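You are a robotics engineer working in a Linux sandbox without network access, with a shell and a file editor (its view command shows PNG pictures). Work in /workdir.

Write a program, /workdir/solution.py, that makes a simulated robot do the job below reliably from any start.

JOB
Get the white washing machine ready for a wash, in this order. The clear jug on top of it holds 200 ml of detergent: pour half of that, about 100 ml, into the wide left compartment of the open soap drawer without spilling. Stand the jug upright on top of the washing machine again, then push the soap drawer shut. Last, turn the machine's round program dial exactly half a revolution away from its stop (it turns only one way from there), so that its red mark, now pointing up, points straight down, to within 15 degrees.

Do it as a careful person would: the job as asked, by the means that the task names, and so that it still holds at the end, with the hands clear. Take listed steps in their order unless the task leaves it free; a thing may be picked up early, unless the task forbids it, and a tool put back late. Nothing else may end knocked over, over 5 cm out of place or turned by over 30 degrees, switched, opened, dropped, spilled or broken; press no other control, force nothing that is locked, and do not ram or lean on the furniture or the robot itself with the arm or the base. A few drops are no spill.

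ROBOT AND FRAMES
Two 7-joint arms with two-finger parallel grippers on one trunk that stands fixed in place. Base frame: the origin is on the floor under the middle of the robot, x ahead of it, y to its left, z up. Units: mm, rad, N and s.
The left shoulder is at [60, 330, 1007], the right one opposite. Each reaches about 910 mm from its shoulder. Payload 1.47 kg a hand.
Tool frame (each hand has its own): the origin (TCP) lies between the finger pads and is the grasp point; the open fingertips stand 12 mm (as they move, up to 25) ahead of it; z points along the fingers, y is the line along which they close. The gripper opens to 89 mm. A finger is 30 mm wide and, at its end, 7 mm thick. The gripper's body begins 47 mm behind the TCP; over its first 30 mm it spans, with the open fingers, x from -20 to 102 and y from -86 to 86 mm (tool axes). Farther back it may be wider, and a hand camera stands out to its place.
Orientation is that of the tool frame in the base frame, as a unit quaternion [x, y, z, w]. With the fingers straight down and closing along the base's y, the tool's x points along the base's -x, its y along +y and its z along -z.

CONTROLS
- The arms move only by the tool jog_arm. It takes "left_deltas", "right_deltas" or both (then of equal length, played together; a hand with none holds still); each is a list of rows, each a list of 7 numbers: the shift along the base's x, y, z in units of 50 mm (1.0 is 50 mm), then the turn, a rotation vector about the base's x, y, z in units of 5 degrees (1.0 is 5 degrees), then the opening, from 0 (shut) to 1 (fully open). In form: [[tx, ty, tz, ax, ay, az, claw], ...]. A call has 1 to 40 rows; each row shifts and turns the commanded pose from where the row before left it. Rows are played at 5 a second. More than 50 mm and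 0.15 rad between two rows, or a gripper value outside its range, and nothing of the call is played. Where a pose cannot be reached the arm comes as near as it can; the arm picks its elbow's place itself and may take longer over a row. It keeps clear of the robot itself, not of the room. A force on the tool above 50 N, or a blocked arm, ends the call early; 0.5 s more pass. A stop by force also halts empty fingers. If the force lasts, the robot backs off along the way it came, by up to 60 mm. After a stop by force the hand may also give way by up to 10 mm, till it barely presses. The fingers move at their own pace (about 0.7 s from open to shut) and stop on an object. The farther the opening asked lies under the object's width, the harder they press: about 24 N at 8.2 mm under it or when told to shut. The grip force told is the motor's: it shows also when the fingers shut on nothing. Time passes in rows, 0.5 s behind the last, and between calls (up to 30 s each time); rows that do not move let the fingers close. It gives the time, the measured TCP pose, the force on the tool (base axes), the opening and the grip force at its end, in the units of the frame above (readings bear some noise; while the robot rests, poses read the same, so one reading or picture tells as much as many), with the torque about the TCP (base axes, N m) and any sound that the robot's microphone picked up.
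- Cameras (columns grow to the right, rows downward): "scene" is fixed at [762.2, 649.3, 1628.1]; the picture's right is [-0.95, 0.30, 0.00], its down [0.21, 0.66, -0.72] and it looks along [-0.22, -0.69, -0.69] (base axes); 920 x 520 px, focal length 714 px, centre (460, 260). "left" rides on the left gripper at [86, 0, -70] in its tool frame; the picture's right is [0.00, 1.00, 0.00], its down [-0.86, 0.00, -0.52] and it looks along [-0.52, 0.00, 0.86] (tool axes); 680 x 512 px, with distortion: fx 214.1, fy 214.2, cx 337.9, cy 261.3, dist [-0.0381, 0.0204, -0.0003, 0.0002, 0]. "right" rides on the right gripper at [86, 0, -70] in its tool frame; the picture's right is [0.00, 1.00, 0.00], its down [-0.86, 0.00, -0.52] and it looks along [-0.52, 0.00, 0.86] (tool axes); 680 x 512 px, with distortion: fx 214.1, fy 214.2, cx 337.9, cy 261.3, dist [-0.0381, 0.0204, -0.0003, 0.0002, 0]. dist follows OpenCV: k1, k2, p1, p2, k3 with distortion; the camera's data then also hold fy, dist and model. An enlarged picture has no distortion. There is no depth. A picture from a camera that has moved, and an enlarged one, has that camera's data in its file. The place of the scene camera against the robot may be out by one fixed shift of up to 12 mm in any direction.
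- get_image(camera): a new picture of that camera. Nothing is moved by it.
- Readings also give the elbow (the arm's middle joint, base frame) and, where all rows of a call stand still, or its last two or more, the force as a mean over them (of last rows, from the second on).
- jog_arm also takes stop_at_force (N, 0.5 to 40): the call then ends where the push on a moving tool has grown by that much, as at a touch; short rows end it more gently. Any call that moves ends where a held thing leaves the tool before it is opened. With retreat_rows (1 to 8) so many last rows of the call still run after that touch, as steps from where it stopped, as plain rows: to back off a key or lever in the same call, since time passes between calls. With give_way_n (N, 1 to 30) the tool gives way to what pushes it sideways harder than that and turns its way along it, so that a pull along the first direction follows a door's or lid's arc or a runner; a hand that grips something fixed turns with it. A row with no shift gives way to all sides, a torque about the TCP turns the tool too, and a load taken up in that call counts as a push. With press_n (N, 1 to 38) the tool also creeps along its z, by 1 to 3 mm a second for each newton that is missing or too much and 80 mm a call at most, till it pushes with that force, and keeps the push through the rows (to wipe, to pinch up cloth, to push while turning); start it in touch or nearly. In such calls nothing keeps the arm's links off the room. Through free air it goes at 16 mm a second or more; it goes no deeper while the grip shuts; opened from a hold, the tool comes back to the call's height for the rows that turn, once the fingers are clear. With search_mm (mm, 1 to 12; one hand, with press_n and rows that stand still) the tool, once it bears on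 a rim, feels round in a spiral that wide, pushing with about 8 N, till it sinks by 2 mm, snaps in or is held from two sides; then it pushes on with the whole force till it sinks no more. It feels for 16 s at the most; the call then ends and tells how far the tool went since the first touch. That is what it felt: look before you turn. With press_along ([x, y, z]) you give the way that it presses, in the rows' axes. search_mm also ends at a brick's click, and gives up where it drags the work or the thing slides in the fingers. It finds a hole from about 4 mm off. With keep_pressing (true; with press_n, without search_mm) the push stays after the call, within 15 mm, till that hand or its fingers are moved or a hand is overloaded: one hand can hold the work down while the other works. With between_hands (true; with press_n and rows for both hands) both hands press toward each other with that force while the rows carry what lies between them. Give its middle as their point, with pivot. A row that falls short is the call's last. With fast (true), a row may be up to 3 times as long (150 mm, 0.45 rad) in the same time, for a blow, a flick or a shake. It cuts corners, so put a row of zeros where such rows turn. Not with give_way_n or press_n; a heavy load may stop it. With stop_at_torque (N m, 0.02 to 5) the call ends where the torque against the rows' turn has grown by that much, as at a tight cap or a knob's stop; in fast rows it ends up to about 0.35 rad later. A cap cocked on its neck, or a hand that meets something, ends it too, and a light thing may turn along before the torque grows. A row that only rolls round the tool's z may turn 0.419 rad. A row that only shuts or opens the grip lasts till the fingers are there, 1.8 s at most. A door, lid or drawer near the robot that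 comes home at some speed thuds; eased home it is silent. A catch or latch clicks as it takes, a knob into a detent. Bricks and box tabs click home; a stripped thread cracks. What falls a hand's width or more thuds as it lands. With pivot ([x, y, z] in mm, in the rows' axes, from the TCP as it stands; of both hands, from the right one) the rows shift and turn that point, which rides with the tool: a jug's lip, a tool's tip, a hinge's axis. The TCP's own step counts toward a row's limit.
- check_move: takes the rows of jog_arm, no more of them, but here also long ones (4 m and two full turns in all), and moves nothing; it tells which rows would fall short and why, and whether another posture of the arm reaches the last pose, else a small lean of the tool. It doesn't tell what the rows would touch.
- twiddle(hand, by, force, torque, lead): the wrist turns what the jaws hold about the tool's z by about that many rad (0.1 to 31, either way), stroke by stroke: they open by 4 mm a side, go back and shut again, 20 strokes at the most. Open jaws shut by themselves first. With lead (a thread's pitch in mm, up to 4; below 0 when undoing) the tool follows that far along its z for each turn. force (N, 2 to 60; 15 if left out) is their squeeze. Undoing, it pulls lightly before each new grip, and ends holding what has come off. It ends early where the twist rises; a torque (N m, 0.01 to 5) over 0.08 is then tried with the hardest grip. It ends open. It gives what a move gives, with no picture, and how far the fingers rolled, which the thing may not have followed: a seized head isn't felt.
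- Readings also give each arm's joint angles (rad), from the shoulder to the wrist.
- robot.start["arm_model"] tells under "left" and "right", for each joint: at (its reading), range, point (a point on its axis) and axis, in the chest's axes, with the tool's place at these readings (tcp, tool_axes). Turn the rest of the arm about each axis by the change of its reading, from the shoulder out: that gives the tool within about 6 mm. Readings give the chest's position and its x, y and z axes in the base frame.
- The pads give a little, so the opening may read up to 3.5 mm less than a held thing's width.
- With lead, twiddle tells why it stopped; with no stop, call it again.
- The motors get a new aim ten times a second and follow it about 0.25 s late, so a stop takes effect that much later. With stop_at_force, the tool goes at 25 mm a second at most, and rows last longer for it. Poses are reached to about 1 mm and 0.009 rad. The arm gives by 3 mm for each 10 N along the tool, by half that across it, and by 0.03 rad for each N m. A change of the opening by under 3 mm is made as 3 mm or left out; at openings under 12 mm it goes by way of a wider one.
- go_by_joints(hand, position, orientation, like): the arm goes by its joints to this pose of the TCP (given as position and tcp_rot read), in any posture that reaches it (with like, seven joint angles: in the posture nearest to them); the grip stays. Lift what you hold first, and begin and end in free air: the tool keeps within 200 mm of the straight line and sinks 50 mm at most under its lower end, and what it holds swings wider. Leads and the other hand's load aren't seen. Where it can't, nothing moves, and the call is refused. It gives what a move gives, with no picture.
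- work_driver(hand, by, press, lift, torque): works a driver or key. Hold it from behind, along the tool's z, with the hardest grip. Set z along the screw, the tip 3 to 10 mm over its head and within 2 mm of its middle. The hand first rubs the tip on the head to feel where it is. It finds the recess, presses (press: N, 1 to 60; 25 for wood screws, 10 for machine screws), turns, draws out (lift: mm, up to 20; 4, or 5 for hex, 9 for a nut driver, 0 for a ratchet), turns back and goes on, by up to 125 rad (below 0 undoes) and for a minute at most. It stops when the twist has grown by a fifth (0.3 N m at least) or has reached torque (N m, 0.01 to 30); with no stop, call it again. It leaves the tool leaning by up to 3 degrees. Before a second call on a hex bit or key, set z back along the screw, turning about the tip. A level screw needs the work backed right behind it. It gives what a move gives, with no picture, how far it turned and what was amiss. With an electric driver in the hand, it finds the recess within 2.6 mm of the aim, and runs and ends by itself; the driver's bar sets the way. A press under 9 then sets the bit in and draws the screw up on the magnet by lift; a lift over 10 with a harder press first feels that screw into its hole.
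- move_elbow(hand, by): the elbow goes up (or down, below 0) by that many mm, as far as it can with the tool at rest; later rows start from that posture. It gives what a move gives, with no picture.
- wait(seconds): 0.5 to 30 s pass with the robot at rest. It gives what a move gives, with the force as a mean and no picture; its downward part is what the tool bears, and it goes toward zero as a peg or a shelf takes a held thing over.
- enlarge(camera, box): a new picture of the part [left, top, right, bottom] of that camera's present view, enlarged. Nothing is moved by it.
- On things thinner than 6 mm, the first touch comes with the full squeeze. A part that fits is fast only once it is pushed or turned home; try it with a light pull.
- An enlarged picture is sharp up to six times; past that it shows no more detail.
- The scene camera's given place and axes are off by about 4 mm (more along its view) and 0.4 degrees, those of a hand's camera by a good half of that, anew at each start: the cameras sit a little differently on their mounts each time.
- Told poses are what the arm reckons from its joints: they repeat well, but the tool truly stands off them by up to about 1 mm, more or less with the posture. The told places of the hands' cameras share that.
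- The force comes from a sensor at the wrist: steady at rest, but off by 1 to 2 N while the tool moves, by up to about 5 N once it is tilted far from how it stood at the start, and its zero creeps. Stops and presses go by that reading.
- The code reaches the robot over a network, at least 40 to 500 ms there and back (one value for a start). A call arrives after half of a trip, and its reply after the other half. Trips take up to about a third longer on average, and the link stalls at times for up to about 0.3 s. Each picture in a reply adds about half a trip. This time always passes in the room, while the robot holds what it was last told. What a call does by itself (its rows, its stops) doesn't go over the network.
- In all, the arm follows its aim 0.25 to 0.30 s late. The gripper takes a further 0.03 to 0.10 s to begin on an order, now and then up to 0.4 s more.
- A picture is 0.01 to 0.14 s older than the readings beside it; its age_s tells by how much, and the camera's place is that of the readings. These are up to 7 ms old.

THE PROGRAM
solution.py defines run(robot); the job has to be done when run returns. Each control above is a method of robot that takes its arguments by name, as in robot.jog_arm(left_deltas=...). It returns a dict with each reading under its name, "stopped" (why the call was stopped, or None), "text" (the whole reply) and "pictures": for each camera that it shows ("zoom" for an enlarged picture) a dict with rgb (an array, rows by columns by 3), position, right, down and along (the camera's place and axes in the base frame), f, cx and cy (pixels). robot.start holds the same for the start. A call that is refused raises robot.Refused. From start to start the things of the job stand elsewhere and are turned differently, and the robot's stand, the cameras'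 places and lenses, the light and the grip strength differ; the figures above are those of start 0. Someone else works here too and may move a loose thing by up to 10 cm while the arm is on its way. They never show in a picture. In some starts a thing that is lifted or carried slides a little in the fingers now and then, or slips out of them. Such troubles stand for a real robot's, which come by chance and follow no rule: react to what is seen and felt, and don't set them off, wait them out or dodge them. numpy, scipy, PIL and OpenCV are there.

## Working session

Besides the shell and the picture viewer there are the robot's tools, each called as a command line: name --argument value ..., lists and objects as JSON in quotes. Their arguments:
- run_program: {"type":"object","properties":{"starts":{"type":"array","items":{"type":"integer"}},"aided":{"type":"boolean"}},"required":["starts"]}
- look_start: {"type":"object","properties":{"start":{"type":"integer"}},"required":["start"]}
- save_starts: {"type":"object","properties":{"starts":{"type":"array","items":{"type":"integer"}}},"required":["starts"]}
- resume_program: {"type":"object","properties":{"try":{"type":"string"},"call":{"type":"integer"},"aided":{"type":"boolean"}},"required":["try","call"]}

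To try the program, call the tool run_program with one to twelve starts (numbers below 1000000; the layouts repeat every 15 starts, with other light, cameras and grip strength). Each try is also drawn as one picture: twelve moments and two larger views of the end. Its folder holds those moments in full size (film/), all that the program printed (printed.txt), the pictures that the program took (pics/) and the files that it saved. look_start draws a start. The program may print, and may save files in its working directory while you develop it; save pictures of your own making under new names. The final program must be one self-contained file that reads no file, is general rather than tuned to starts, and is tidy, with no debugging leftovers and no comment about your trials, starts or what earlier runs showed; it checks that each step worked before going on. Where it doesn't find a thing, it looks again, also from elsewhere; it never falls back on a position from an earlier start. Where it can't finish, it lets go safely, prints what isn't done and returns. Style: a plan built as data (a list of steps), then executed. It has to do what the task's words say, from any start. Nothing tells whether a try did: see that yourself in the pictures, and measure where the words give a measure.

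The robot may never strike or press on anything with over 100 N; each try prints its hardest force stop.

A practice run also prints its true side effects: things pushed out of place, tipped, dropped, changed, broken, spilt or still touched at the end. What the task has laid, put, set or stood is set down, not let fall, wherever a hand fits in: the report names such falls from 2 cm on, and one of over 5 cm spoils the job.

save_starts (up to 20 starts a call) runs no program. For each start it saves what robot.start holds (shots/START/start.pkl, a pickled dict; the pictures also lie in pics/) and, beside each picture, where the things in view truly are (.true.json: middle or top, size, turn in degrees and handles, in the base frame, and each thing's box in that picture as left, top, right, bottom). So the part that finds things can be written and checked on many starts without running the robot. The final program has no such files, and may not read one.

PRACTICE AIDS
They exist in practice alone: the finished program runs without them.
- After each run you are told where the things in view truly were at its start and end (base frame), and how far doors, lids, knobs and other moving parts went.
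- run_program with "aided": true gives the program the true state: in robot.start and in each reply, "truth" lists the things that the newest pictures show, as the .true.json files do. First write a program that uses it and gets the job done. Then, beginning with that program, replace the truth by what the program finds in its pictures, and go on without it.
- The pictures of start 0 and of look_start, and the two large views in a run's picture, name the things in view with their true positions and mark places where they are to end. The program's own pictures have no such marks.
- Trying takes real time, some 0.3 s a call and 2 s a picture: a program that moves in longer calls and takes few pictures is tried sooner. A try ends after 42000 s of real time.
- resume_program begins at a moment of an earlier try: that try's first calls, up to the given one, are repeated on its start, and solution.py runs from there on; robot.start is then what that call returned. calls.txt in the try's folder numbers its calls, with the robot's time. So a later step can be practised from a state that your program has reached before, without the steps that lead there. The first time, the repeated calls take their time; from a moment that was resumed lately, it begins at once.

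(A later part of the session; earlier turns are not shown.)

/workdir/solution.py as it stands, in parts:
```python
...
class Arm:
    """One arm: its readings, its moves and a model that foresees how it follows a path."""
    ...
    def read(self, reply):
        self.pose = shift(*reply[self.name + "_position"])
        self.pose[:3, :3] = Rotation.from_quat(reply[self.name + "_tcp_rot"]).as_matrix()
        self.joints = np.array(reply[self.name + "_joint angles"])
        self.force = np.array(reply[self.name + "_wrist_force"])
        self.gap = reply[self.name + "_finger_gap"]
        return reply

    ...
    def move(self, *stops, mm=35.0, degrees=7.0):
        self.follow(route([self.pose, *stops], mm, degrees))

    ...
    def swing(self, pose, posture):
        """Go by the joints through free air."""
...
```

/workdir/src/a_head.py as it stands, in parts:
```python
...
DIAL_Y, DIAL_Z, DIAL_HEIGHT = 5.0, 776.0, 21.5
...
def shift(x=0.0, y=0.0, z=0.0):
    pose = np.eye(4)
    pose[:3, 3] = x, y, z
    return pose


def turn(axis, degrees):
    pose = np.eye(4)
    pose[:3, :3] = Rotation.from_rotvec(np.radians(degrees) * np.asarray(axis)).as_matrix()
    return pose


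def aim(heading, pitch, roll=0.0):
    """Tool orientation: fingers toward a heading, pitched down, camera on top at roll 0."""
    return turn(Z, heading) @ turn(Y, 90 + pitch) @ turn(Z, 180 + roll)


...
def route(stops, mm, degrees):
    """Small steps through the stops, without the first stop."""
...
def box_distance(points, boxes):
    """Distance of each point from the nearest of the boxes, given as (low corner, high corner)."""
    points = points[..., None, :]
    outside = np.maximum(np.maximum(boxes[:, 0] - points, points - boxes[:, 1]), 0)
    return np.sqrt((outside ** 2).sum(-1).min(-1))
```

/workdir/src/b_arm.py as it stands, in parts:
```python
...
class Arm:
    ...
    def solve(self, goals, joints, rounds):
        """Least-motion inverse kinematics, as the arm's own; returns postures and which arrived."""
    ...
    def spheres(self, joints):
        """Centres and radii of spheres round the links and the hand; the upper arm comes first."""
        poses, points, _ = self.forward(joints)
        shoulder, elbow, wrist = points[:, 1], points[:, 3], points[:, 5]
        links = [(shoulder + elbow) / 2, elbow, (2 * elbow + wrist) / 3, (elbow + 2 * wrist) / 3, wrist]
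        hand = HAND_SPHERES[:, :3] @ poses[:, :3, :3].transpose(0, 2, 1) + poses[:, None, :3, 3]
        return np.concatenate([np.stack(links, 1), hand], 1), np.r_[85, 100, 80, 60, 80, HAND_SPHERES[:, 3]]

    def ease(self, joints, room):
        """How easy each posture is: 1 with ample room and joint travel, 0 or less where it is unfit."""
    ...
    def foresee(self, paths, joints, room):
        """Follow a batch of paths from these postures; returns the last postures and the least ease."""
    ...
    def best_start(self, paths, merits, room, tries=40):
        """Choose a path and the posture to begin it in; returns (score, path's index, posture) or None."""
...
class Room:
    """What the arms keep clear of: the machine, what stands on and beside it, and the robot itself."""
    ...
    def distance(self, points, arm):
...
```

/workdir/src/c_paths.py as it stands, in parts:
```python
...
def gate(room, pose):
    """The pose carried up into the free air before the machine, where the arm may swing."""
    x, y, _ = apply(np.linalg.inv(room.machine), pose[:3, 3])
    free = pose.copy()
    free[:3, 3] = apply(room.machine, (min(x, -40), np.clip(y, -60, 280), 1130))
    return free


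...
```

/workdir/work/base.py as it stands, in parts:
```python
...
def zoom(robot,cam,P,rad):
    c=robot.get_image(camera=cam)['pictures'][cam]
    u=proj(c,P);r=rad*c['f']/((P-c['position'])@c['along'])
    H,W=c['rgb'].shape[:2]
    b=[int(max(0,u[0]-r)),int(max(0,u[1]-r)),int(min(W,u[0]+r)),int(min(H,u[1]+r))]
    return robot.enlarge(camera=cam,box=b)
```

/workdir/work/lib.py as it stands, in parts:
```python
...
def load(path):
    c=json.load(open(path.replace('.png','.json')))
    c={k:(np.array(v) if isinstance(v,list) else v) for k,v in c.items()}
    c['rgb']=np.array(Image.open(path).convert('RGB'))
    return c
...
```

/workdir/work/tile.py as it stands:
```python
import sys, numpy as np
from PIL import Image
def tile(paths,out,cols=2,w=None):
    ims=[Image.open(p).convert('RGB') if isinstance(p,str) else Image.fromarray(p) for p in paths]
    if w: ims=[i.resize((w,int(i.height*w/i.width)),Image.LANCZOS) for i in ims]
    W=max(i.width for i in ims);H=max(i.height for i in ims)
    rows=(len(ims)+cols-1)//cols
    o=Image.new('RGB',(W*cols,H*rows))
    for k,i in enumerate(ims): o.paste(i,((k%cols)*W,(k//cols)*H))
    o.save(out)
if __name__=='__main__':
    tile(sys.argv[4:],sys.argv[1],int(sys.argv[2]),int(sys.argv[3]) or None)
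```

View /workdir/runs/010_start0/film.png

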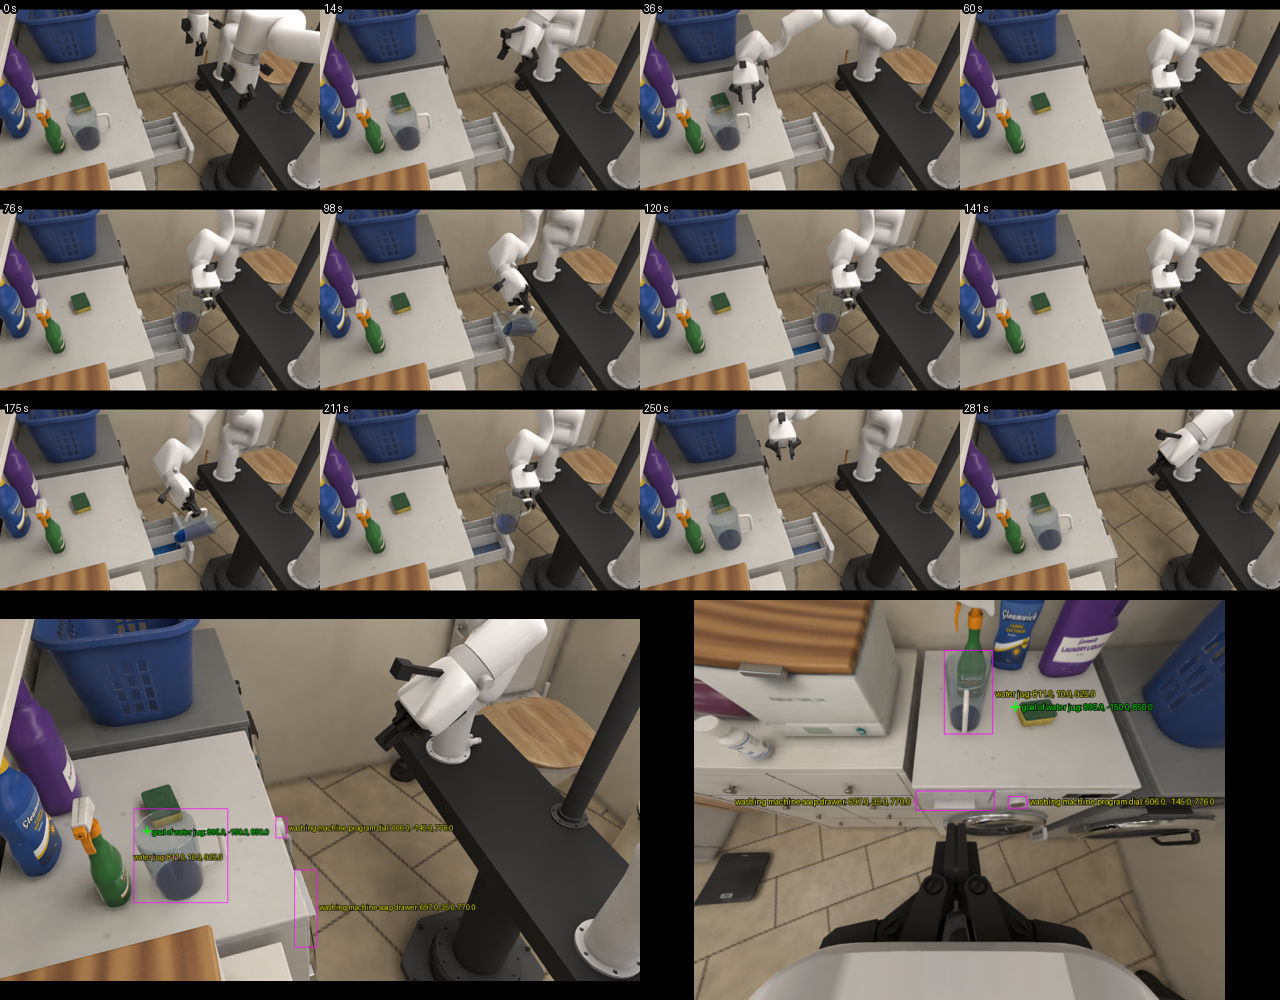

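```bash
cd /workdir; cat work/plan_test.py; cat work/lib.py; python3 - <<'E'
import pickle
d=pickle.load(open('shots/0/start.pkl','rb'))
import numpy as np
np.set_printoptions(precision=2,suppress=True,linewidth=200)
for n in('left','right'):
    m=d['arm_model'][n]
    for k in m: print(n,k,np.array(m[k]).tolist())
E
```

```text
import sys,time,pickle
src=''.join(open(f'/workdir/src/{n}.py').read() for n in ('a_head','b_arm','c_paths'));exec(src)
np.set_printoptions(precision=2,suppress=True,linewidth=200)
L={0:(840,9,-177,616,-150),1:(752,30,133,616,-100),2:(768,32,113,566,-100),3:(684,-65,4,616,-100),4:(608,-46,42,516,-150),5:(666,-124,148,566,-150),6:(781,108,-170,616,-50),7:(655,13,139,566,-100),8:(781,45,-86,566,-100),9:(785,41,108,616,-100),10:(810,-72,82,616,-150),11:(731,30,85,566,-50),12:(754,71,-72,566,-100),13:(664,67,-23,566,-100),14:(688,85,129,516,-50)}
class Rb: start=pickle.load(open('/workdir/shots/0/start.pkl','rb'))
arms=[Arm(Rb,'left'),Arm(Rb,'right')]
if __name__=='__main__':
  for k,(x,y,yaw,xf,ym) in L.items():
    room=Room(shift(xf,ym),160,[[(295,105,0),(375,220,1120)],[(200,-95,0),(270,-5,885)],[(400,-250,0),(520,80,1160)]])
    jug=shift(x,y,850)@turn(Z,yaw);t=time.time()
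    E=jug_errands(room,jug)
    if k==0: print([(b,PourPath(room,b).heights[[0,25,33,36,40]].round()) for b in (70,90,115,145,180,215,245,270,290)])
    for a in arms:
        r=a.best_start([e[2] for e in E],[e[3] for e in E],room) if E else None
        if r: 
            e=E[r[1]];g=jug@e[0]
            print(k,yaw,a.name,round(r[0],2),'ease',round(a.foresee(np.array(route([e[2][0],*e[2]],30,8))[None],r[2][None],room)[1][0],2),'psi',round(180-abs(np.degrees(np.arctan2(e[0][1,2],e[0][0,2])))),'head',round(np.degrees(np.arctan2(g[1,2],g[0,2]))),'pitch',round(np.degrees(np.arcsin(-g[2,2]))),'bear',e[1].bearing,r[2],len(E),round(time.time()-t,1))
        else: print(k,yaw,a.name,None)
import numpy as np, cv2, pickle, json
from PIL import Image
def proj(c,P):
    P=np.asarray(P,float)-c['position']
    x=P@c['right'];y=P@c['down'];z=P@c['along']
    x=x/z;y=y/z
    d=c.get('dist')
    if d is not None:
        r2=x*x+y*y;k=1+d[0]*r2+d[1]*r2*r2+d[4]*r2**3
        x,y=x*k+2*d[2]*x*y+d[3]*(r2+2*x*x), y*k+d[2]*(r2+2*y*y)+2*d[3]*x*y
    return np.stack([c['cx']+c['f']*x,c['cy']+c.get('fy',c['f'])*y],-1)
def ray(c,uv):
    uv=np.asarray(uv,float)
    x=(uv[...,0]-c['cx'])/c['f'];y=(uv[...,1]-c['cy'])/c.get('fy',c['f'])
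    d=c.get('dist')
    if d is not None:
        x0,y0=x,y
        for _ in range(10):
            r2=x*x+y*y;k=1+d[0]*r2+d[1]*r2*r2
            x,y=(x0-2*d[2]*x*y-d[3]*(r2+2*x*x))/k,(y0-d[2]*(r2+2*y*y)-2*d[3]*x*y)/k
    return x[...,None]*c['right']+y[...,None]*c['down']+c['along']
def hit(c,uv,val,ax=2):
    r=ray(c,uv);t=(val-c['position'][ax])/r[...,ax]
    return c['position']+t[...,None]*r
def load(path):
    c=json.load(open(path.replace('.png','.json')))
    c={k:(np.array(v) if isinstance(v,list) else v) for k,v in c.items()}
    c['rgb']=np.array(Image.open(path).convert('RGB'))
    return c
def draw(im,c,P,col=(255,0,0),closed=False,s=1):
    uv=proj(c,P)*s+(s-1)/2
    cv2.polylines(im,[np.round(uv*16).astype(np.int32)],closed,col,1,cv2.LINE_AA,4)
def circle(x,y,z,r,n=72):
    a=np.linspace(0,2*np.pi,n+1)
    return np.stack([x+r*np.cos(a),y+r*np.sin(a),np.full_like(a,z)],-1)
left at [1.09676, -0.51435, -0.42726, 2.10923, -0.20577, 1.50866, -2.40943]
left range [[-3.05433, 3.05433], [-2.02458, 2.05949], [-3.05433, 3.05433], [-0.05236, 3.15905], [-3.05433, 3.05433], [-1.65806, 3.10669], [-3.05433, 3.05433]]
left point [[60.0, 330.0, 0.0], [60.0, 330.0, 0.0], [-5.8, 458.3, 255.1], [32.5, 431.2, 278.6], [300.8, 211.3, 333.1], [300.8, 211.3, 333.1], [357.4, 160.4, 236.1]]
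left axis [[0.0, 0.0, -1.0], [0.8898, 0.4564, 0.0], [0.2246, -0.4378, -0.8706], [0.6451, 0.7364, -0.2039], [-0.7422, 0.6673, 0.0619], [0.6686, 0.7436, 0.0], [-0.0002, 0.0001, 1.0]]
left slides [False, False, False, False, False, False, False]
left tcp [357.4, 160.4, 86.3]
left tool_axes [[-1.0, 0.0001, -0.0002], [0.0001, 1.0, -0.0001], [0.0002, -0.0001, -1.0]]
right at [1.02084, -0.44715, -0.3639, 2.07485, -0.15446, 1.48772, -2.43805]
right range [[-3.05433, 3.05433], [-2.02458, 2.05949], [-3.05433, 3.05433], [-0.05236, 3.15905], [-3.05433, 3.05433], [-1.65806, 3.10669], [-3.05433, 3.05433]]
right point [[60.0, -330.0, 0.0], [60.0, -330.0, 0.0], [-6.2, -438.0, 264.2], [32.9, -410.0, 285.4], [305.8, -194.4, 333.7], [305.8, -194.4, 333.7], [363.8, -145.2, 236.8]]
right axis [[0.0, 0.0, 1.0], [-0.8526, 0.5226, 0.0], [-0.2259, -0.3686, 0.9017], [-0.6291, 0.762, 0.1538], [0.7604, 0.6443, -0.0818], [-0.6464, 0.763, 0.0005], [0.0006, 0.0011, -1.0]]
right slides [False, False, False, False, False, False, False]
right tcp [363.9, -145.0, 87.0]
right tool_axes [[-1.0, 0.0007, -0.0006], [0.0007, 1.0, 0.0012], [0.0006, 0.0011, -1.0]]
```

```bash
cd /workdir; cat > work/dial_plan.py <<'E'
import sys;sys.path.insert(0,'/workdir/work')
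from plan_test import *
def parts(a,j,room):
    c,r=a.spheres(j[None]);base=a.points[0]
    column=np.array([[(*(base[:2]-45),700),(*(base[:2]+45),base[2]+40)]])
    cl=(room.distance(c,a)-r)[0]
    return cl.min().round(),cl.argmin(),((box_distance(c[:,3:],column)-r[3:]).min()-25).round(),np.minimum(j-a.low,a.high-j).round(2)
for xf,ym in [(616,-150),(616,-50),(516,-150),(516,-50),(566,-100)]:
    room=Room(shift(xf,ym),0,[])
    dial=room.machine@shift(0,DIAL_Y,DIAL_Z)
    for al in (0,10,20,30):
      out=[]
      for a in arms:
        best=None
        for r0 in range(-180,180,15):
            at=lambda x,roll:dial@shift(x)@turn(X,roll)@aim(0,al)
            p=[at(-90,r0),at(-28,r0)]+[at(-28,r0+k) for k in range(15,181,15)]+[at(-90,r0+180)]
            r=a.best_start([p],[0],room,tries=20)
            if r and(best is None or r[0]>best[0][0]): best=(r,r0)
        out.append((a.name,None if best is None else (round(best[0][0],2),best[1],best[0][2])))
      print(xf,ym,al,out)
E
timeout 550 python3 work/dial_plan.py
```

```text
616 -150 0 [('left', None), ('right', None)]
616 -150 10 [('left', None), ('right', None)]
616 -150 20 [('left', None), ('right', None)]
616 -150 30 [('left', None), ('right', None)]
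616 -50 0 [('left', (np.float64(0.42), -60, array([ 1.16,  1.36, -0.12,  1.59,  1.16, -1.38,  0.91]))), ('right', None)]
616 -50 10 [('left', (np.float64(0.52), -90, array([ 1.4 ,  1.38, -0.43,  1.82,  1.09, -1.21,  1.79]))), ('right', None)]
616 -50 20 [('left', None), ('right', None)]
616 -50 30 [('left', None), ('right', None)]
516 -150 0 [('left', None), ('right', None)]
516 -150 10 [('left', None), ('right', None)]
516 -150 20 [('left', None), ('right', None)]
516 -150 30 [('left', None), ('right', None)]
516 -50 0 [('left', None), ('right', None)]
516 -50 10 [('left', None), ('right', None)]
516 -50 20 [('left', None), ('right', None)]
516 -50 30 [('left', None), ('right', None)]
566 -100 0 [('left', None), ('right', None)]
566 -100 10 [('left', None), ('right', None)]
566 -100 20 [('left', None), ('right', None)]
566 -100 30 [('left', None), ('right', None)]
```

```bash
cd /workdir; cat > work/dial_plan2.py <<'E'
import sys;sys.path.insert(0,'/workdir/work')
from plan_test import *
rng=np.random.default_rng(0)
def parts(a,J,room):
    c,r=a.spheres(J);base=a.points[0]
    column=np.array([[(*(base[:2]-45),700),(*(base[:2]+45),base[2]+40)]])
    cl=(room.distance(c,a)-r)
    return cl.min(1),cl.argmin(1),((box_distance(c[:,3:],column)-r[3:]).min(1)-25),np.minimum(J-a.low,a.high-J)
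for xf,ym in [(616,-150),(516,-150),(516,-50),(566,-100)]:
    room=Room(shift(xf,ym),0,[])
    dial=room.machine@shift(0,DIAL_Y,DIAL_Z)
    for al in (0,15,30):
      for a in arms:
        g=dial@shift(-28)@aim(0,al)
        seeds=rng.uniform(.8*a.low+.2*a.high,.2*a.low+.8*a.high,(300,7))
        J,ok=a.solve(np.tile(g,(300,1,1)),seeds,40);J=J[ok]
        if not len(J): print(xf,ym,al,a.name,'no ik');continue
        e=a.ease(J,room);i=e.argmax();P=parts(a,J[i:i+1],room)
        print(xf,ym,al,a.name,len(J),'ease',e[i].round(2),J[i],'clear',P[0].round(),P[1],'col',P[2].round(),'travel',P[3].min().round(2),P[3].argmin())
E
timeout 550 python3 work/dial_plan2.py
```

```text
616 -150 0 left 65 ease 1.0 [ 0.6   1.17  0.52  1.58 -2.43  1.57  2.5 ] clear [40.] [14] col [287.] travel 0.56 6
616 -150 0 right 123 ease 0.89 [-1.79 -1.52  2.45  2.12  0.97 -1.14  0.72] clear [40.] [14] col [138.] travel 0.5 1
616 -150 15 left 229 ease 1.0 [ 0.63  1.    0.43  1.61 -2.16  1.24  2.44] clear [55.] [12] col [290.] travel 0.61 6
616 -150 15 right 198 ease 1.0 [-1.7  -1.37  2.31  2.34  0.59 -0.93  0.93] clear [55.] [12] col [127.] travel 0.66 1
616 -150 30 left 251 ease 1.0 [ 0.62  0.91  0.36  1.58 -1.89  0.94  2.26] clear [35.] [12] col [295.] travel 0.79 6
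616 -150 30 right 244 ease 1.0 [ 1.21  0.95 -0.68  2.39  0.37 -0.81  0.62] clear [35.] [12] col [139.] travel 0.77 3
516 -150 0 left 176 ease 0.61 [ 0.5   1.23  0.79  1.82 -2.53  1.91  2.44] clear [19.] [5] col [249.] travel 0.53 4
516 -150 0 right 114 ease 0.55 [-0.72  1.45  0.81  2.63  2.71  1.96  2.07] clear [18.] [4] col [50.] travel 0.35 4
516 -150 15 left 218 ease 1.0 [ 0.44  1.07  0.82  1.86 -2.28  1.63  2.42] clear [55.] [12] col [249.] travel 0.63 6
516 -150 15 right 151 ease 0.57 [-0.3   0.7   0.85  2.68 -2.66  1.57  2.7 ] clear [55.] [12] col [88.] travel 0.35 6
516 -150 30 left 226 ease 1.0 [ 1.42  0.79 -0.46  1.82 -1.46  0.61  2.44] clear [35.] [12] col [261.] travel 0.61 6
516 -150 30 right 219 ease 1.0 [ 1.    0.76 -0.21  2.61  0.69 -1.1   0.29] clear [35.] [12] col [73.] travel 0.55 3
516 -50 0 left 155 ease 0.61 [ 0.43  1.01  0.66  2.14 -2.42  1.88  2.68] clear [19.] [5] col [191.] travel 0.38 6
516 -50 0 right 153 ease 0.6 [ 0.12  1.    0.74  2.41 -2.63  2.    2.68] clear [19.] [5] col [133.] travel 0.37 6
516 -50 15 left 219 ease 1.0 [ 0.12  1.02  0.94  2.21 -2.42  1.71  2.48] clear [55.] [12] col [182.] travel 0.58 6
516 -50 15 right 206 ease 0.91 [-0.14  0.94  0.97  2.47 -2.55  1.71  2.53] clear [55.] [12] col [129.] travel 0.51 4
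516 -50 30 left 240 ease 1.0 [ 1.43  0.95 -0.3   1.95  1.44 -0.75 -0.26] clear [34.] [4] col [234.] travel 0.91 5
516 -50 30 right 241 ease 1.0 [ 1.19  0.81 -0.17  2.32  1.05 -0.93  0.05] clear [32.] [4] col [157.] travel 0.73 5
566 -100 0 left 159 ease 0.94 [ 0.42  1.12  0.69  1.9  -2.52  1.79  2.53] clear [40.] [14] col [235.] travel 0.52 6
566 -100 0 right 100 ease 0.91 [-1.64 -1.46  2.54  2.13  1.15 -1.11  0.57] clear [28.] [3] col [133.] travel 0.51 2
566 -100 15 left 221 ease 1.0 [-1.51 -1.43  2.43  1.47  1.87 -0.64 -0.42] clear [30.] [1] col [289.] travel 0.59 1
566 -100 15 right 178 ease 1.0 [ 1.35  1.13 -0.5   2.3   0.88 -1.05  0.48] clear [33.] [4] col [130.] travel 0.6 5
566 -100 30 left 230 ease 1.0 [ 1.41  1.13 -0.4   1.52  1.78 -0.64 -0.66] clear [35.] [12] col [301.] travel 0.93 1
566 -100 30 right 238 ease 1.0 [ 0.78  0.79  0.03  2.33  0.81 -1.05 -0.03] clear [35.] [12] col [152.] travel 0.61 5
```

```bash
cd /workdir; cat > work/dial_plan3.py <<'E'
import sys;sys.path.insert(0,'/workdir/work')
from plan_test import *
rng=np.random.default_rng(0)
def best(a,p,room,n=60):
    P=np.array(route([p[0],*p],30,8))
    seeds=rng.uniform(.8*a.low+.2*a.high,.2*a.low+.8*a.high,(n,7))
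    J,ok=a.solve(np.tile(P[0],(n,1,1)),seeds,30);J=J[ok]
    if not len(J): return -1,None
    e=a.foresee(np.tile(P,(len(J),1,1,1)),J,room)[1];return e.max(),J[e.argmax()]
for xf,ym in [(616,-150),(616,-50),(516,-150),(516,-50),(566,-100)]:
    room=Room(shift(xf,ym),0,[])
    dial=room.machine@shift(0,DIAL_Y,DIAL_Z)
    for stroke in (180,90):
     for al in (0,15,30):
      out=[]
      for a in arms:
        R=[]
        for mid in (-40,-20,0,20,40):
            r0=mid-stroke//2
            at=lambda x,roll:dial@shift(x)@turn(X,roll)@aim(0,al)
            p=[gate(room,at(-110,mid)),shift(z=120)@at(-110,mid),at(-90,r0),at(-28,r0)]+[at(-28,r0+k) for k in range(15,stroke+1,15)]+[at(-90,r0+stroke)]
            R.append((round(float(best(a,p,room)[0]),2),round(float(best(a,p[2:],room,30)[0]),2)))
        out.append((a.name,R))
      print(xf,ym,stroke,al,out)
E
timeout 570 python3 work/dial_plan3.py
```

```text
616 -150 180 0 [('left', [(-0.01, -0.09), (-0.03, -0.1), (-0.02, -0.04), (-0.01, -0.14), (-0.02, -0.13)]), ('right', [(-0.0, -0.01), (-0.01, -0.0), (-0.01, -0.01), (-0.01, -0.0), (-0.0, -0.0)])]
616 -150 180 15 [('left', [(-0.02, -0.02), (-0.02, -0.04), (-0.01, -0.07), (-0.0, -0.02), (-0.02, -0.22)]), ('right', [(-0.01, -0.02), (-0.0, -0.02), (-0.01, -0.01), (-0.0, -0.04), (-0.0, -0.02)])]
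616 -150 180 30 [('left', [(-0.0, -0.04), (-0.0, -0.0), (-0.0, -0.12), (-0.0, -0.06), (-0.72, -0.03)]), ('right', [(-0.01, -0.02), (-0.0, -0.0), (-0.01, -0.12), (-0.0, -0.01), (-0.01, -0.01)])]
616 -150 90 0 [('left', [(-0.0, -0.05), (-0.01, -0.18), (-0.04, -0.06), (0.11, -0.03), (0.62, 0.53)]), ('right', [(0.3, 0.25), (0.27, -0.01), (0.26, 0.26), (0.23, 0.32), (0.4, 0.34)])]
616 -150 90 15 [('left', [(-0.01, -0.02), (-0.0, -0.22), (-0.01, -0.01), (-0.01, -0.02), (-0.01, -0.2)]), ('right', [(0.25, 0.26), (-0.0, 0.28), (-0.01, -0.02), (-0.01, -0.01), (-0.0, -0.0)])]
616 -150 90 30 [('left', [(-0.08, -0.09), (-0.0, -0.02), (-0.01, -0.0), (-0.01, -0.04), (-0.71, -0.43)]), ('right', [(0.07, 0.07), (0.61, 0.47), (0.19, 0.2), (0.23, -0.0), (0.25, -0.0)])]
616 -50 180 0 [('left', [(0.32, 0.08), (0.33, 0.06), (0.24, 0.13), (0.42, -0.04), (0.13, 0.21)]), ('right', [(-0.0, -0.0), (-0.03, -0.0), (-0.0, -0.01), (-0.0, -0.0), (-0.01, 0.05)])]
616 -50 180 15 [('left', [(-0.0, -0.02), (0.23, -0.01), (0.16, 0.16), (-0.01, -0.22), (-0.0, -0.14)]), ('right', [(-0.01, -0.02), (0.06, -0.04), (-0.01, -0.03), (-0.0, -0.02), (-0.01, -0.01)])]
616 -50 180 30 [('left', [(-0.0, -0.22), (-0.02, -0.0), (-0.01, -0.01), (-0.01, -0.17), (-0.0, -0.01)]), ('right', [(-0.0, -0.04), (-0.0, -0.0), (-0.05, -0.12), (-0.0, -0.0), (-0.0, -0.01)])]
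616 -50 90 0 [('left', [(0.15, 0.5), (0.32, 0.2), (0.49, 0.31), (0.49, 0.6), (0.61, 0.52)]), ('right', [(0.38, 0.26), (0.06, 0.21), (0.29, 0.28), (0.1, -0.03), (0.51, -0.0)])]
616 -50 90 15 [('left', [(0.04, 0.27), (0.67, 0.69), (0.3, 0.6), (0.12, 0.66), (0.88, 0.33)]), ('right', [(0.68, 0.69), (0.22, 0.63), (0.3, 0.16), (0.04, -0.01), (-0.0, -0.0)])]
616 -50 90 30 [('left', [(-0.01, -0.03), (0.23, 0.25), (0.03, -0.0), (0.24, -0.06), (0.72, 0.72)]), ('right', [(0.07, 0.07), (0.67, 0.72), (0.48, 0.5), (0.06, 0.07), (-0.0, 0.1)])]
516 -150 180 0 [('left', [(-0.04, -0.95), (-0.0, -0.95), (-0.03, -0.95), (-0.09, -0.95), (-0.03, -0.95)]), ('right', [(-0.01, -0.95), (-0.01, -0.95), (-0.02, -0.95), (-0.02, -0.95), (-0.01, -0.95)])]
516 -150 180 15 [('left', [(-0.0, -1.9), (-0.04, -1.65), (-0.01, -0.88), (-0.05, -0.03), (-0.01, -0.09)]), ('right', [(-0.0, -1.9), (-0.01, -1.65), (-0.0, -0.88), (-0.01, -0.03), (-0.02, -0.0)])]
516 -150 180 30 [('left', [(-0.02, -1.39), (-0.0, -0.92), (-0.01, -0.33), (-0.01, -0.1), (-0.98, -0.01)]), ('right', [(-0.0, -1.39), (-0.0, -0.92), (-0.02, -0.33), (-0.02, -0.02), (-0.02, -0.07)])]
516 -150 90 0 [('left', [(-0.03, -0.95), (-0.02, -0.95), (-0.02, -0.95), (-0.02, -0.95), (-0.02, -0.95)]), ('right', [(-0.01, -0.95), (-0.02, -0.95), (-0.0, -0.95), (-0.02, -0.95), (-0.01, -0.95)])]
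516 -150 90 15 [('left', [(-0.0, -0.66), (-0.11, -0.02), (-0.04, -0.02), (-0.01, -0.22), (-0.05, -0.07)]), ('right', [(-0.0, -0.66), (-0.0, -0.02), (-0.01, -0.02), (-0.01, -0.21), (-0.0, -0.0)])]
516 -150 90 30 [('left', [(-0.0, -0.01), (-0.01, -0.22), (-0.01, -0.1), (-0.0, -0.0), (-0.98, -0.01)]), ('right', [(-0.0, -0.01), (0.06, -0.12), (-0.01, -0.01), (-0.0, -0.04), (-0.01, -0.0)])]
516 -50 180 0 [('left', [(-0.0, -0.95), (-0.0, -0.95), (-0.03, -0.95), (-0.01, -0.95), (-0.0, -0.95)]), ('right', [(-0.03, -0.95), (-0.02, -0.95), (-0.01, -0.95), (-0.01, -0.95), (-0.0, -0.95)])]
516 -50 180 15 [('left', [(-0.01, -1.9), (-0.02, -1.65), (-0.0, -0.88), (-0.01, -0.03), (-0.01, -0.13)]), ('right', [(-0.0, -1.9), (-0.01, -1.65), (-0.0, -0.88), (-0.0, -0.03), (-0.02, -0.01)])]
516 -50 180 30 [('left', [(-0.01, -0.88), (-0.04, -0.91), (-0.0, -0.33), (-0.0, -0.01), (-0.01, -0.21)]), ('right', [(-0.0, -1.42), (-0.02, -0.92), (-0.01, -0.33), (-0.01, -0.14), (-0.02, -0.07)])]
516 -50 90 0 [('left', [(-0.02, -0.95), (-0.02, -0.95), (-0.0, -0.95), (-0.02, -0.95), (-0.01, -0.95)]), ('right', [(-0.02, -0.95), (-0.01, -0.95), (-0.0, -0.95), (-0.0, -0.95), (-0.01, -0.95)])]
516 -50 90 15 [('left', [(-0.01, -0.66), (-0.01, -0.0), (-0.04, -0.02), (-0.03, -0.22), (-0.04, -0.04)]), ('right', [(-0.01, -0.66), (-0.01, -0.01), (-0.01, -0.07), (-0.01, -0.02), (-0.01, -0.13)])]
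516 -50 90 30 [('left', [(-0.01, -0.01), (-0.0, -0.15), (-0.02, -0.08), (-0.02, 0.47), (-0.01, -0.01)]), ('right', [(-0.01, -0.01), (0.44, 0.45), (-0.02, -0.15), (-0.0, -0.03), (-0.0, -0.02)])]
566 -100 180 0 [('left', [(-0.0, -0.01), (-0.01, -0.01), (-0.01, -0.02), (-0.01, -0.01), (-0.01, -0.03)]), ('right', [(-0.03, -0.0), (-0.01, -0.03), (-0.0, -0.03), (-0.0, -0.0), (-0.02, -0.06)])]
566 -100 180 15 [('left', [(-0.02, -0.02), (-0.0, -0.04), (-0.0, -0.03), (-0.03, -0.06), (-0.02, -0.03)]), ('right', [(-0.02, -0.02), (-0.02, -0.0), (-0.01, -0.02), (-0.0, -0.0), (-0.01, -0.0)])]
566 -100 180 30 [('left', [(-0.01, -0.04), (-0.02, -0.0), (-0.02, -0.01), (-0.03, -0.04), (-0.02, -0.08)]), ('right', [(-0.01, -0.01), (-0.0, -0.0), (-0.0, -0.12), (-0.0, -0.05), (-0.0, -0.0)])]
566 -100 90 0 [('left', [(-0.01, -0.0), (-0.01, -0.14), (-0.01, -0.08), (0.04, 0.14), (0.2, -0.22)]), ('right', [(-0.0, 0.03), (-0.01, -0.01), (-0.02, -0.06), (-0.0, -0.07), (-0.01, -0.0)])]
566 -100 90 15 [('left', [(-0.0, -0.02), (-0.03, -0.0), (-0.02, -0.03), (0.44, 0.07), (0.6, 0.6)]), ('right', [(0.57, 0.21), (0.05, -0.01), (-0.01, -0.11), (-0.02, -0.1), (-0.0, -0.1)])]
566 -100 90 30 [('left', [(-0.04, -0.05), (-0.02, -0.05), (-0.01, -0.06), (-0.0, -0.22), (-0.0, -0.23)]), ('right', [(0.07, 0.07), (0.16, -0.0), (-0.01, -0.05), (-0.0, -0.05), (-0.01, -0.02)])]
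```

```bash
cd /workdir; cat > work/t_roll.py <<'E'

np.set_printoptions(precision=2,suppress=True,linewidth=200)
def park(arm):
    arm.move(shift(170,arm.side*480,1170)@turn(Y,180)@turn(Z,arm.side*60))
def run(robot):
    arms={n:Arm(robot,n) for n in('left','right')}
    for a in arms.values(): park(a)
    a=arms['right'];room=Room(shift(1016,-150),0,[])
    g=shift(560,-145,1050)@aim(0,0)
    J,ok=a.solve(g[None],np.array([[1.35,1.13,-0.5,2.3,0.88,-1.05,0.48]]),40);print(J,ok)
    a.swing(g,J[0]);print(a.joints)
    ax=a.pose[:3,2]
    for name,step,n in(('small',4,22),('big',22,4)):
      for sg in(1,-1,-1,1):
        q0=a.joints.copy();p=a.pose.copy()
        r=a.read(robot.jog_arm(right_deltas=[[0,0,0,*(sg*step/5*ax),1.0]]*n))
        P=np.array(route([p,p@turn(Z,sg*step*n)],30,4));f=a.foresee(P[None],q0[None],Room(shift(3000,0),0,[]))[0][0]
        print(name,sg,a.joints-q0,'model',f-q0,r['time_s'])
    q0=a.joints.copy()
    r=robot.twiddle(hand='right',by=3.14);a.read(r);print(r['text'][:900]);print(a.joints-q0)
E
cat src/{a_head,b_arm,c_paths,d_view}.py work/t_roll.py > solution.py
```

```text
(no output)
```

run_program --starts '[0]'

```text
start 0: the program ran to its end; ended at 45 s after 12 calls; force stops 0; side effects: none; picture: runs/011_start0/film.png
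truly, at the start (base frame, mm): water jug middle [816.0, 8.0, 925.0], turned -177.0 degrees; washing machine soap drawer middle [537.0, 35.0, 770.0], slid to 160.0 (shut 0.0, open 200.0); washing machine top top [895.0, -150.0, 850.0], turned -90.0 degrees; washing machine program dial middle [606.0, -145.0, 776.0], turned to 0.0 degrees (shut 0.0, open 315.0); washing machine power button middle [614.0, -300.0, 760.0], slid to -0.0 (shut 0.0, open 2.0)
truly, at the end (base frame, mm): water jug middle [816.0, 8.0, 925.0], turned -177.0 degrees; washing machine soap drawer middle [537.0, 35.0, 770.0], slid to 160.0 (shut 0.0, open 200.0); washing machine top top [895.0, -150.0, 850.0], turned -90.0 degrees; washing machine program dial middle [606.0, -145.0, 776.0], turned to 0.0 degrees (shut 0.0, open 315.0); washing machine power button middle [614.0, -300.0, 760.0], slid to -0.0 (shut 0.0, open 2.0); sponge middle [850.0, -200.0, 866.0]; washing machine start button middle [614.0, -405.0, 760.0], slid to -0.0 (shut 0.0, open 2.0); small spray bottle trigger middle [950.0, 30.0, 1030.0], turned to -0.0 degrees (shut 0.0, open 20.0); small spray bottle middle [950.0, 0.0, 962.0], turned -90.0 degrees
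truly, parts that move: washing machine soap drawer slides from 0 (shut) to 200 (open) mm: 160 at the start, 160 to 160 on the way, 160 at the end; washing machine program dial turns from 0 (shut) to 315 (open) degrees: 0 at the start, 0 to 0 on the way, 0 at the end; washing machine power button slides from 0 (shut) to 2 (open) mm: -0 at the start, -0 to -0 on the way, -0 at the end; washing machine start button slides from 0 (shut) to 2 (open) mm: -0 at the start, -0 to -0 on the way, -0 at the end; small spray bottle trigger turns from 0 (shut) to 20 (open) degrees: -0 at the start, -0 to -0 on the way, -0 at the end
[[ 1.55  0.45 -0.94  2.55  0.69 -1.11  0.09]] [ True]
[-1.23 -1.34  1.5   2.67  0.01 -0.77  1.32]
small 1 [-0.06  0.52  0.28 -0.05  0.5  -0.13  0.77] model [0. 0. 0. 0. 0. 0. 0.] 18.3
small -1 [ 0.06 -0.5  -0.27  0.05 -0.46  0.14 -0.8 ] model [ 0.03 -0.09 -0.06  0.01 -0.07  0.04 -0.15] 23.6
small -1 [-0.09 -0.43 -0.22 -0.03 -0.47 -0.09 -0.85] model [0. 0. 0. 0. 0. 0. 0.] 29.0
small 1 [0.09 0.49 0.25 0.03 0.53 0.08 0.77] model [0. 0. 0. 0. 0. 0. 0.] 34.4
big 1 [-0.09  0.51  0.28 -0.06  0.45 -0.15  0.81] model [0. 0. 0. 0. 0. 0. 0.] 36.1
big -1 [ 0.09 -0.51 -0.29  0.06 -0.46  0.16 -0.81] model [ 0.05 -0.14 -0.09  0.02 -0.09  0.06 -0.24] 37.9
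big -1 [-0.09 -0.48 -0.24 -0.03 -0.52 -0.08 -0.78] model [0. 0. 0. 0. 0. 0. 0.] 39.7
big 1 [0.09 0.48 0.24 0.03 0.52 0.08 0.79] model [0. 0. 0. 0. 0. 0. 0.] 41.5
time_s: 44.6
left_position: [170.2, 480.0, 1171.0]
left_tcp_rot: [0.499, 0.866, 0.001, 0.002]
left_wrist_force: [0.3, -0.7, 0.3]
left_mean force: [0.48, -0.68, 0.28]
left_wrist_torque: [0.1, 0.05, 0.01]
left_finger_gap: 88.7
left_grip_force: 0.0
left_joint angles: [1.752, -1.522, -0.134, 1.89, -0.37, 2.747, -2.784]
left_elbow: [120.2, 613.9, 1073.1]
right_position: [560.1, -144.9, 1050.0]
right_tcp_rot: [0.707, 0.0, 0.707, 0.0]
right_wrist_force: [0.2, 0.1, 0.7]
right_mean force: [0.16, 0.23, 0.77]
right_wrist_torque: [-0.01, 0.11, -0.03]
right_finger_gap: 0.0
right_grip_force: 17.8
right_joint angles: [-1.216, -1.267, 1.536, 2.67, 0.099, -0.764, 1.203]
right_elbow: [12.1, -50.2, 1096.0]
chest position: [0.1, 0.0, 1007.0]
chest axes: [[1.0, 0.0, 0.0], [0.0, 1.0, 0.0], [0.0, 0.0, 1.0]]
fingers rolled: 0.0
strokes: 0
stopped: the jaws are shut, and hold nothing
[ 0. -0.  0.  0.  0.  0. -0.]
```

```bash
cd /workdir; cat > work/dial_plan4.py <<'E'
import sys;sys.path.insert(0,'/workdir/work')
from plan_test import *
rng=np.random.default_rng(0)
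def best(a,p,room,n=150):
    P=np.array(route([p[0],*p],30,8))
    seeds=rng.uniform(.8*a.low+.2*a.high,.2*a.low+.8*a.high,(n,7))
    J,ok=a.solve(np.tile(P[0],(n,1,1)),seeds,30);J=J[ok]
    if not len(J): return -1,None
    e=a.foresee(np.tile(P,(len(J),1,1,1)),J,room)[1];return e.max(),J[e.argmax()]
for xf,ym in [(616,-150),(616,-50),(516,-150),(516,-50),(566,-100)]:
    room=Room(shift(xf,ym),0,[])
    dial=room.machine@shift(0,DIAL_Y,DIAL_Z)
    for stroke in (90,60):
      for a in arms:
        R=[]
        for r0 in (-135,-110,-90,-60,-30,0,30,60):
            at=lambda x,roll:dial@shift(x)@turn(X,roll)@aim(0,0)
            ra=float(np.clip(0,r0,r0+stroke))
            p=[shift(z=330)@at(-40,ra),shift(z=70)@at(-30,ra),at(-28,ra),at(-28,r0),at(-28,r0+stroke),at(-28,r0)]
            e,j=best(a,p,room);R.append((round(float(e),2),r0,j))
        b=max(R,key=lambda x:x[0])
        print(xf,ym,stroke,a.name,[r[0] for r in R],b[1],b[2])
E
timeout 570 python3 work/dial_plan4.py
```

```text
616 -150 90 left [-0.01, -0.01, -0.02, -0.01, 0.21, 1.0, 0.9, -0.01] 0 [ 0.31  0.52  0.87  1.75 -2.14  1.36  2.08]
616 -150 90 right [0.22, 0.64, 0.55, 0.54, 0.57, 0.4, 0.41, -0.0] -110 [ 0.24 -0.25  0.24  2.42 -2.4   0.73  2.26]
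616 -150 60 left [0.22, -0.01, -0.0, -0.0, 0.29, 1.0, 1.0, 0.9] 0 [ 0.33  0.51  0.84  1.75 -2.12  1.34  2.08]
616 -150 60 right [0.22, 0.96, 0.78, 0.71, 0.57, 0.59, 0.53, 0.84] -110 [ 1.14 -0.31 -0.61  2.45 -2.41  0.88  1.54]
616 -50 90 left [0.22, 0.88, 0.89, 0.89, 0.83, 0.88, 0.9, -0.0] 30 [ 1.42  0.62 -0.53  1.79  1.31 -0.97 -1.15]
616 -50 90 right [0.22, 0.88, 0.88, 0.79, 0.69, 0.61, 0.69, -0.0] -110 [ 0.46 -0.06  0.25  2.26 -2.16  0.9   2.07]
616 -50 60 left [0.22, 0.87, 0.97, 1.0, 0.98, 0.98, 1.0, 0.9] -60 [ 1.57  0.68 -0.73  1.8   1.37 -0.86 -0.58]
616 -50 60 right [0.22, 1.0, 1.0, 0.93, 0.87, 0.65, 0.89, 0.66] -110 [ 1.34 -0.08 -0.61  2.27 -2.18  0.95  1.52]
516 -150 90 left [-0.01, -0.0, -0.01, -0.01, 0.21, 0.61, 0.61, -0.01] 0 [ 0.18  0.51  1.21  1.96 -2.09  1.62  2.09]
516 -150 90 right [0.22, 0.58, 0.13, -0.0, -0.0, -0.0, 0.22, -0.01] -110 [ 0.29 -0.6   0.33  2.69 -2.17  0.68  2.16]
516 -150 60 left [0.22, -0.05, -0.0, -0.01, 0.32, 0.61, 0.61, 0.61] 0 [ 0.15  0.54  1.24  1.96 -2.11  1.64  2.07]
516 -150 60 right [0.22, 0.58, 0.59, 0.33, -0.0, -0.0, -0.0, 0.36] -90 [ 0.08 -0.65  0.5   2.67 -2.19  0.58  2.08]
516 -50 90 left [-0.03, -0.0, -0.0, -0.0, 0.16, 0.61, 0.61, -0.01] 0 [-0.11 -0.1   1.16  2.26 -1.84  1.1   2.31]
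516 -50 90 right [0.22, 0.61, 0.49, -0.01, -0.0, -0.0, -0.0, -0.03] -110 [ 0.71 -0.3   0.2   2.51 -1.97  1.02  2.  ]
516 -50 60 left [0.22, -0.0, -0.0, -0.0, -0.0, 0.61, 0.61, 0.61] 0 [-0.13 -0.11  1.17  2.26 -1.84  1.1   2.31]
516 -50 60 right [0.22, 0.61, 0.61, 0.61, -0.01, -0.0, -0.0, 0.32] -110 [ 1.17 -0.3  -0.21  2.52 -2.01  1.14  1.43]
566 -100 90 left [0.22, 0.8, 0.78, 0.62, 0.76, 0.9, 0.9, -0.0] 0 [-0.04  0.4   1.23  2.04 -2.11  1.43  2.14]
566 -100 90 right [0.22, 0.84, 0.52, 0.47, 0.59, 0.42, 0.43, -0.0] -110 [ 0.23 -0.33  0.43  2.48 -2.16  0.79  2.15]
566 -100 60 left [0.22, 0.84, 0.78, 0.72, 0.73, 0.93, 1.0, 0.9] 30 [ 1.08  0.17 -0.05  2.01 -1.9   1.13  1.73]
566 -100 60 right [0.22, 1.0, 1.0, 0.69, 0.7, 0.59, 0.59, 0.54] -110 [ 0.82 -0.3  -0.11  2.5  -2.19  0.93  1.53]
```

```bash
cd /workdir; P=runs/010_start0/pics; python3 work/tile.py /tmp/t.png 3 520 $P/010_zoom.png $P/013_right.png $P/014_zoom.png $P/019_zoom.png $P/022_zoom.png $P/024_zoom.png; python3 work/tile.py /tmp/t2.png 3 520 $P/029_zoom.png $P/059_zoom.png $P/062_zoom.png $P/066_zoom.png $P/070_zoom.png $P/105_zoom.png; python3 -c "
from PIL import Image
import glob
for f in sorted(glob.glob('$P/*zoom.png')): print(f[-12:],Image.open(f).size,end='; ')"
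```

```text
005_zoom.png (920, 520); 006_zoom.png (920, 520); 010_zoom.png (680, 513); 014_zoom.png (680, 513); 019_zoom.png (680, 513); 022_zoom.png (680, 513); 024_zoom.png (680, 513); 027_zoom.png (680, 513); 029_zoom.png (680, 513); 032_zoom.png (680, 513); 059_zoom.png (680, 513); 062_zoom.png (680, 513); 066_zoom.png (680, 513); 070_zoom.png (680, 513); 097_zoom.png (680, 513); 101_zoom.png (680, 513); 105_zoom.png (680, 513); 130_zoom.png (680, 513); 133_zoom.png (680, 513); 135_zoom.png (680, 513); 137_zoom.png (680, 513); 141_zoom.png (920, 520); 144_zoom.png (680, 513); 154_zoom.png (680, 513); 
```

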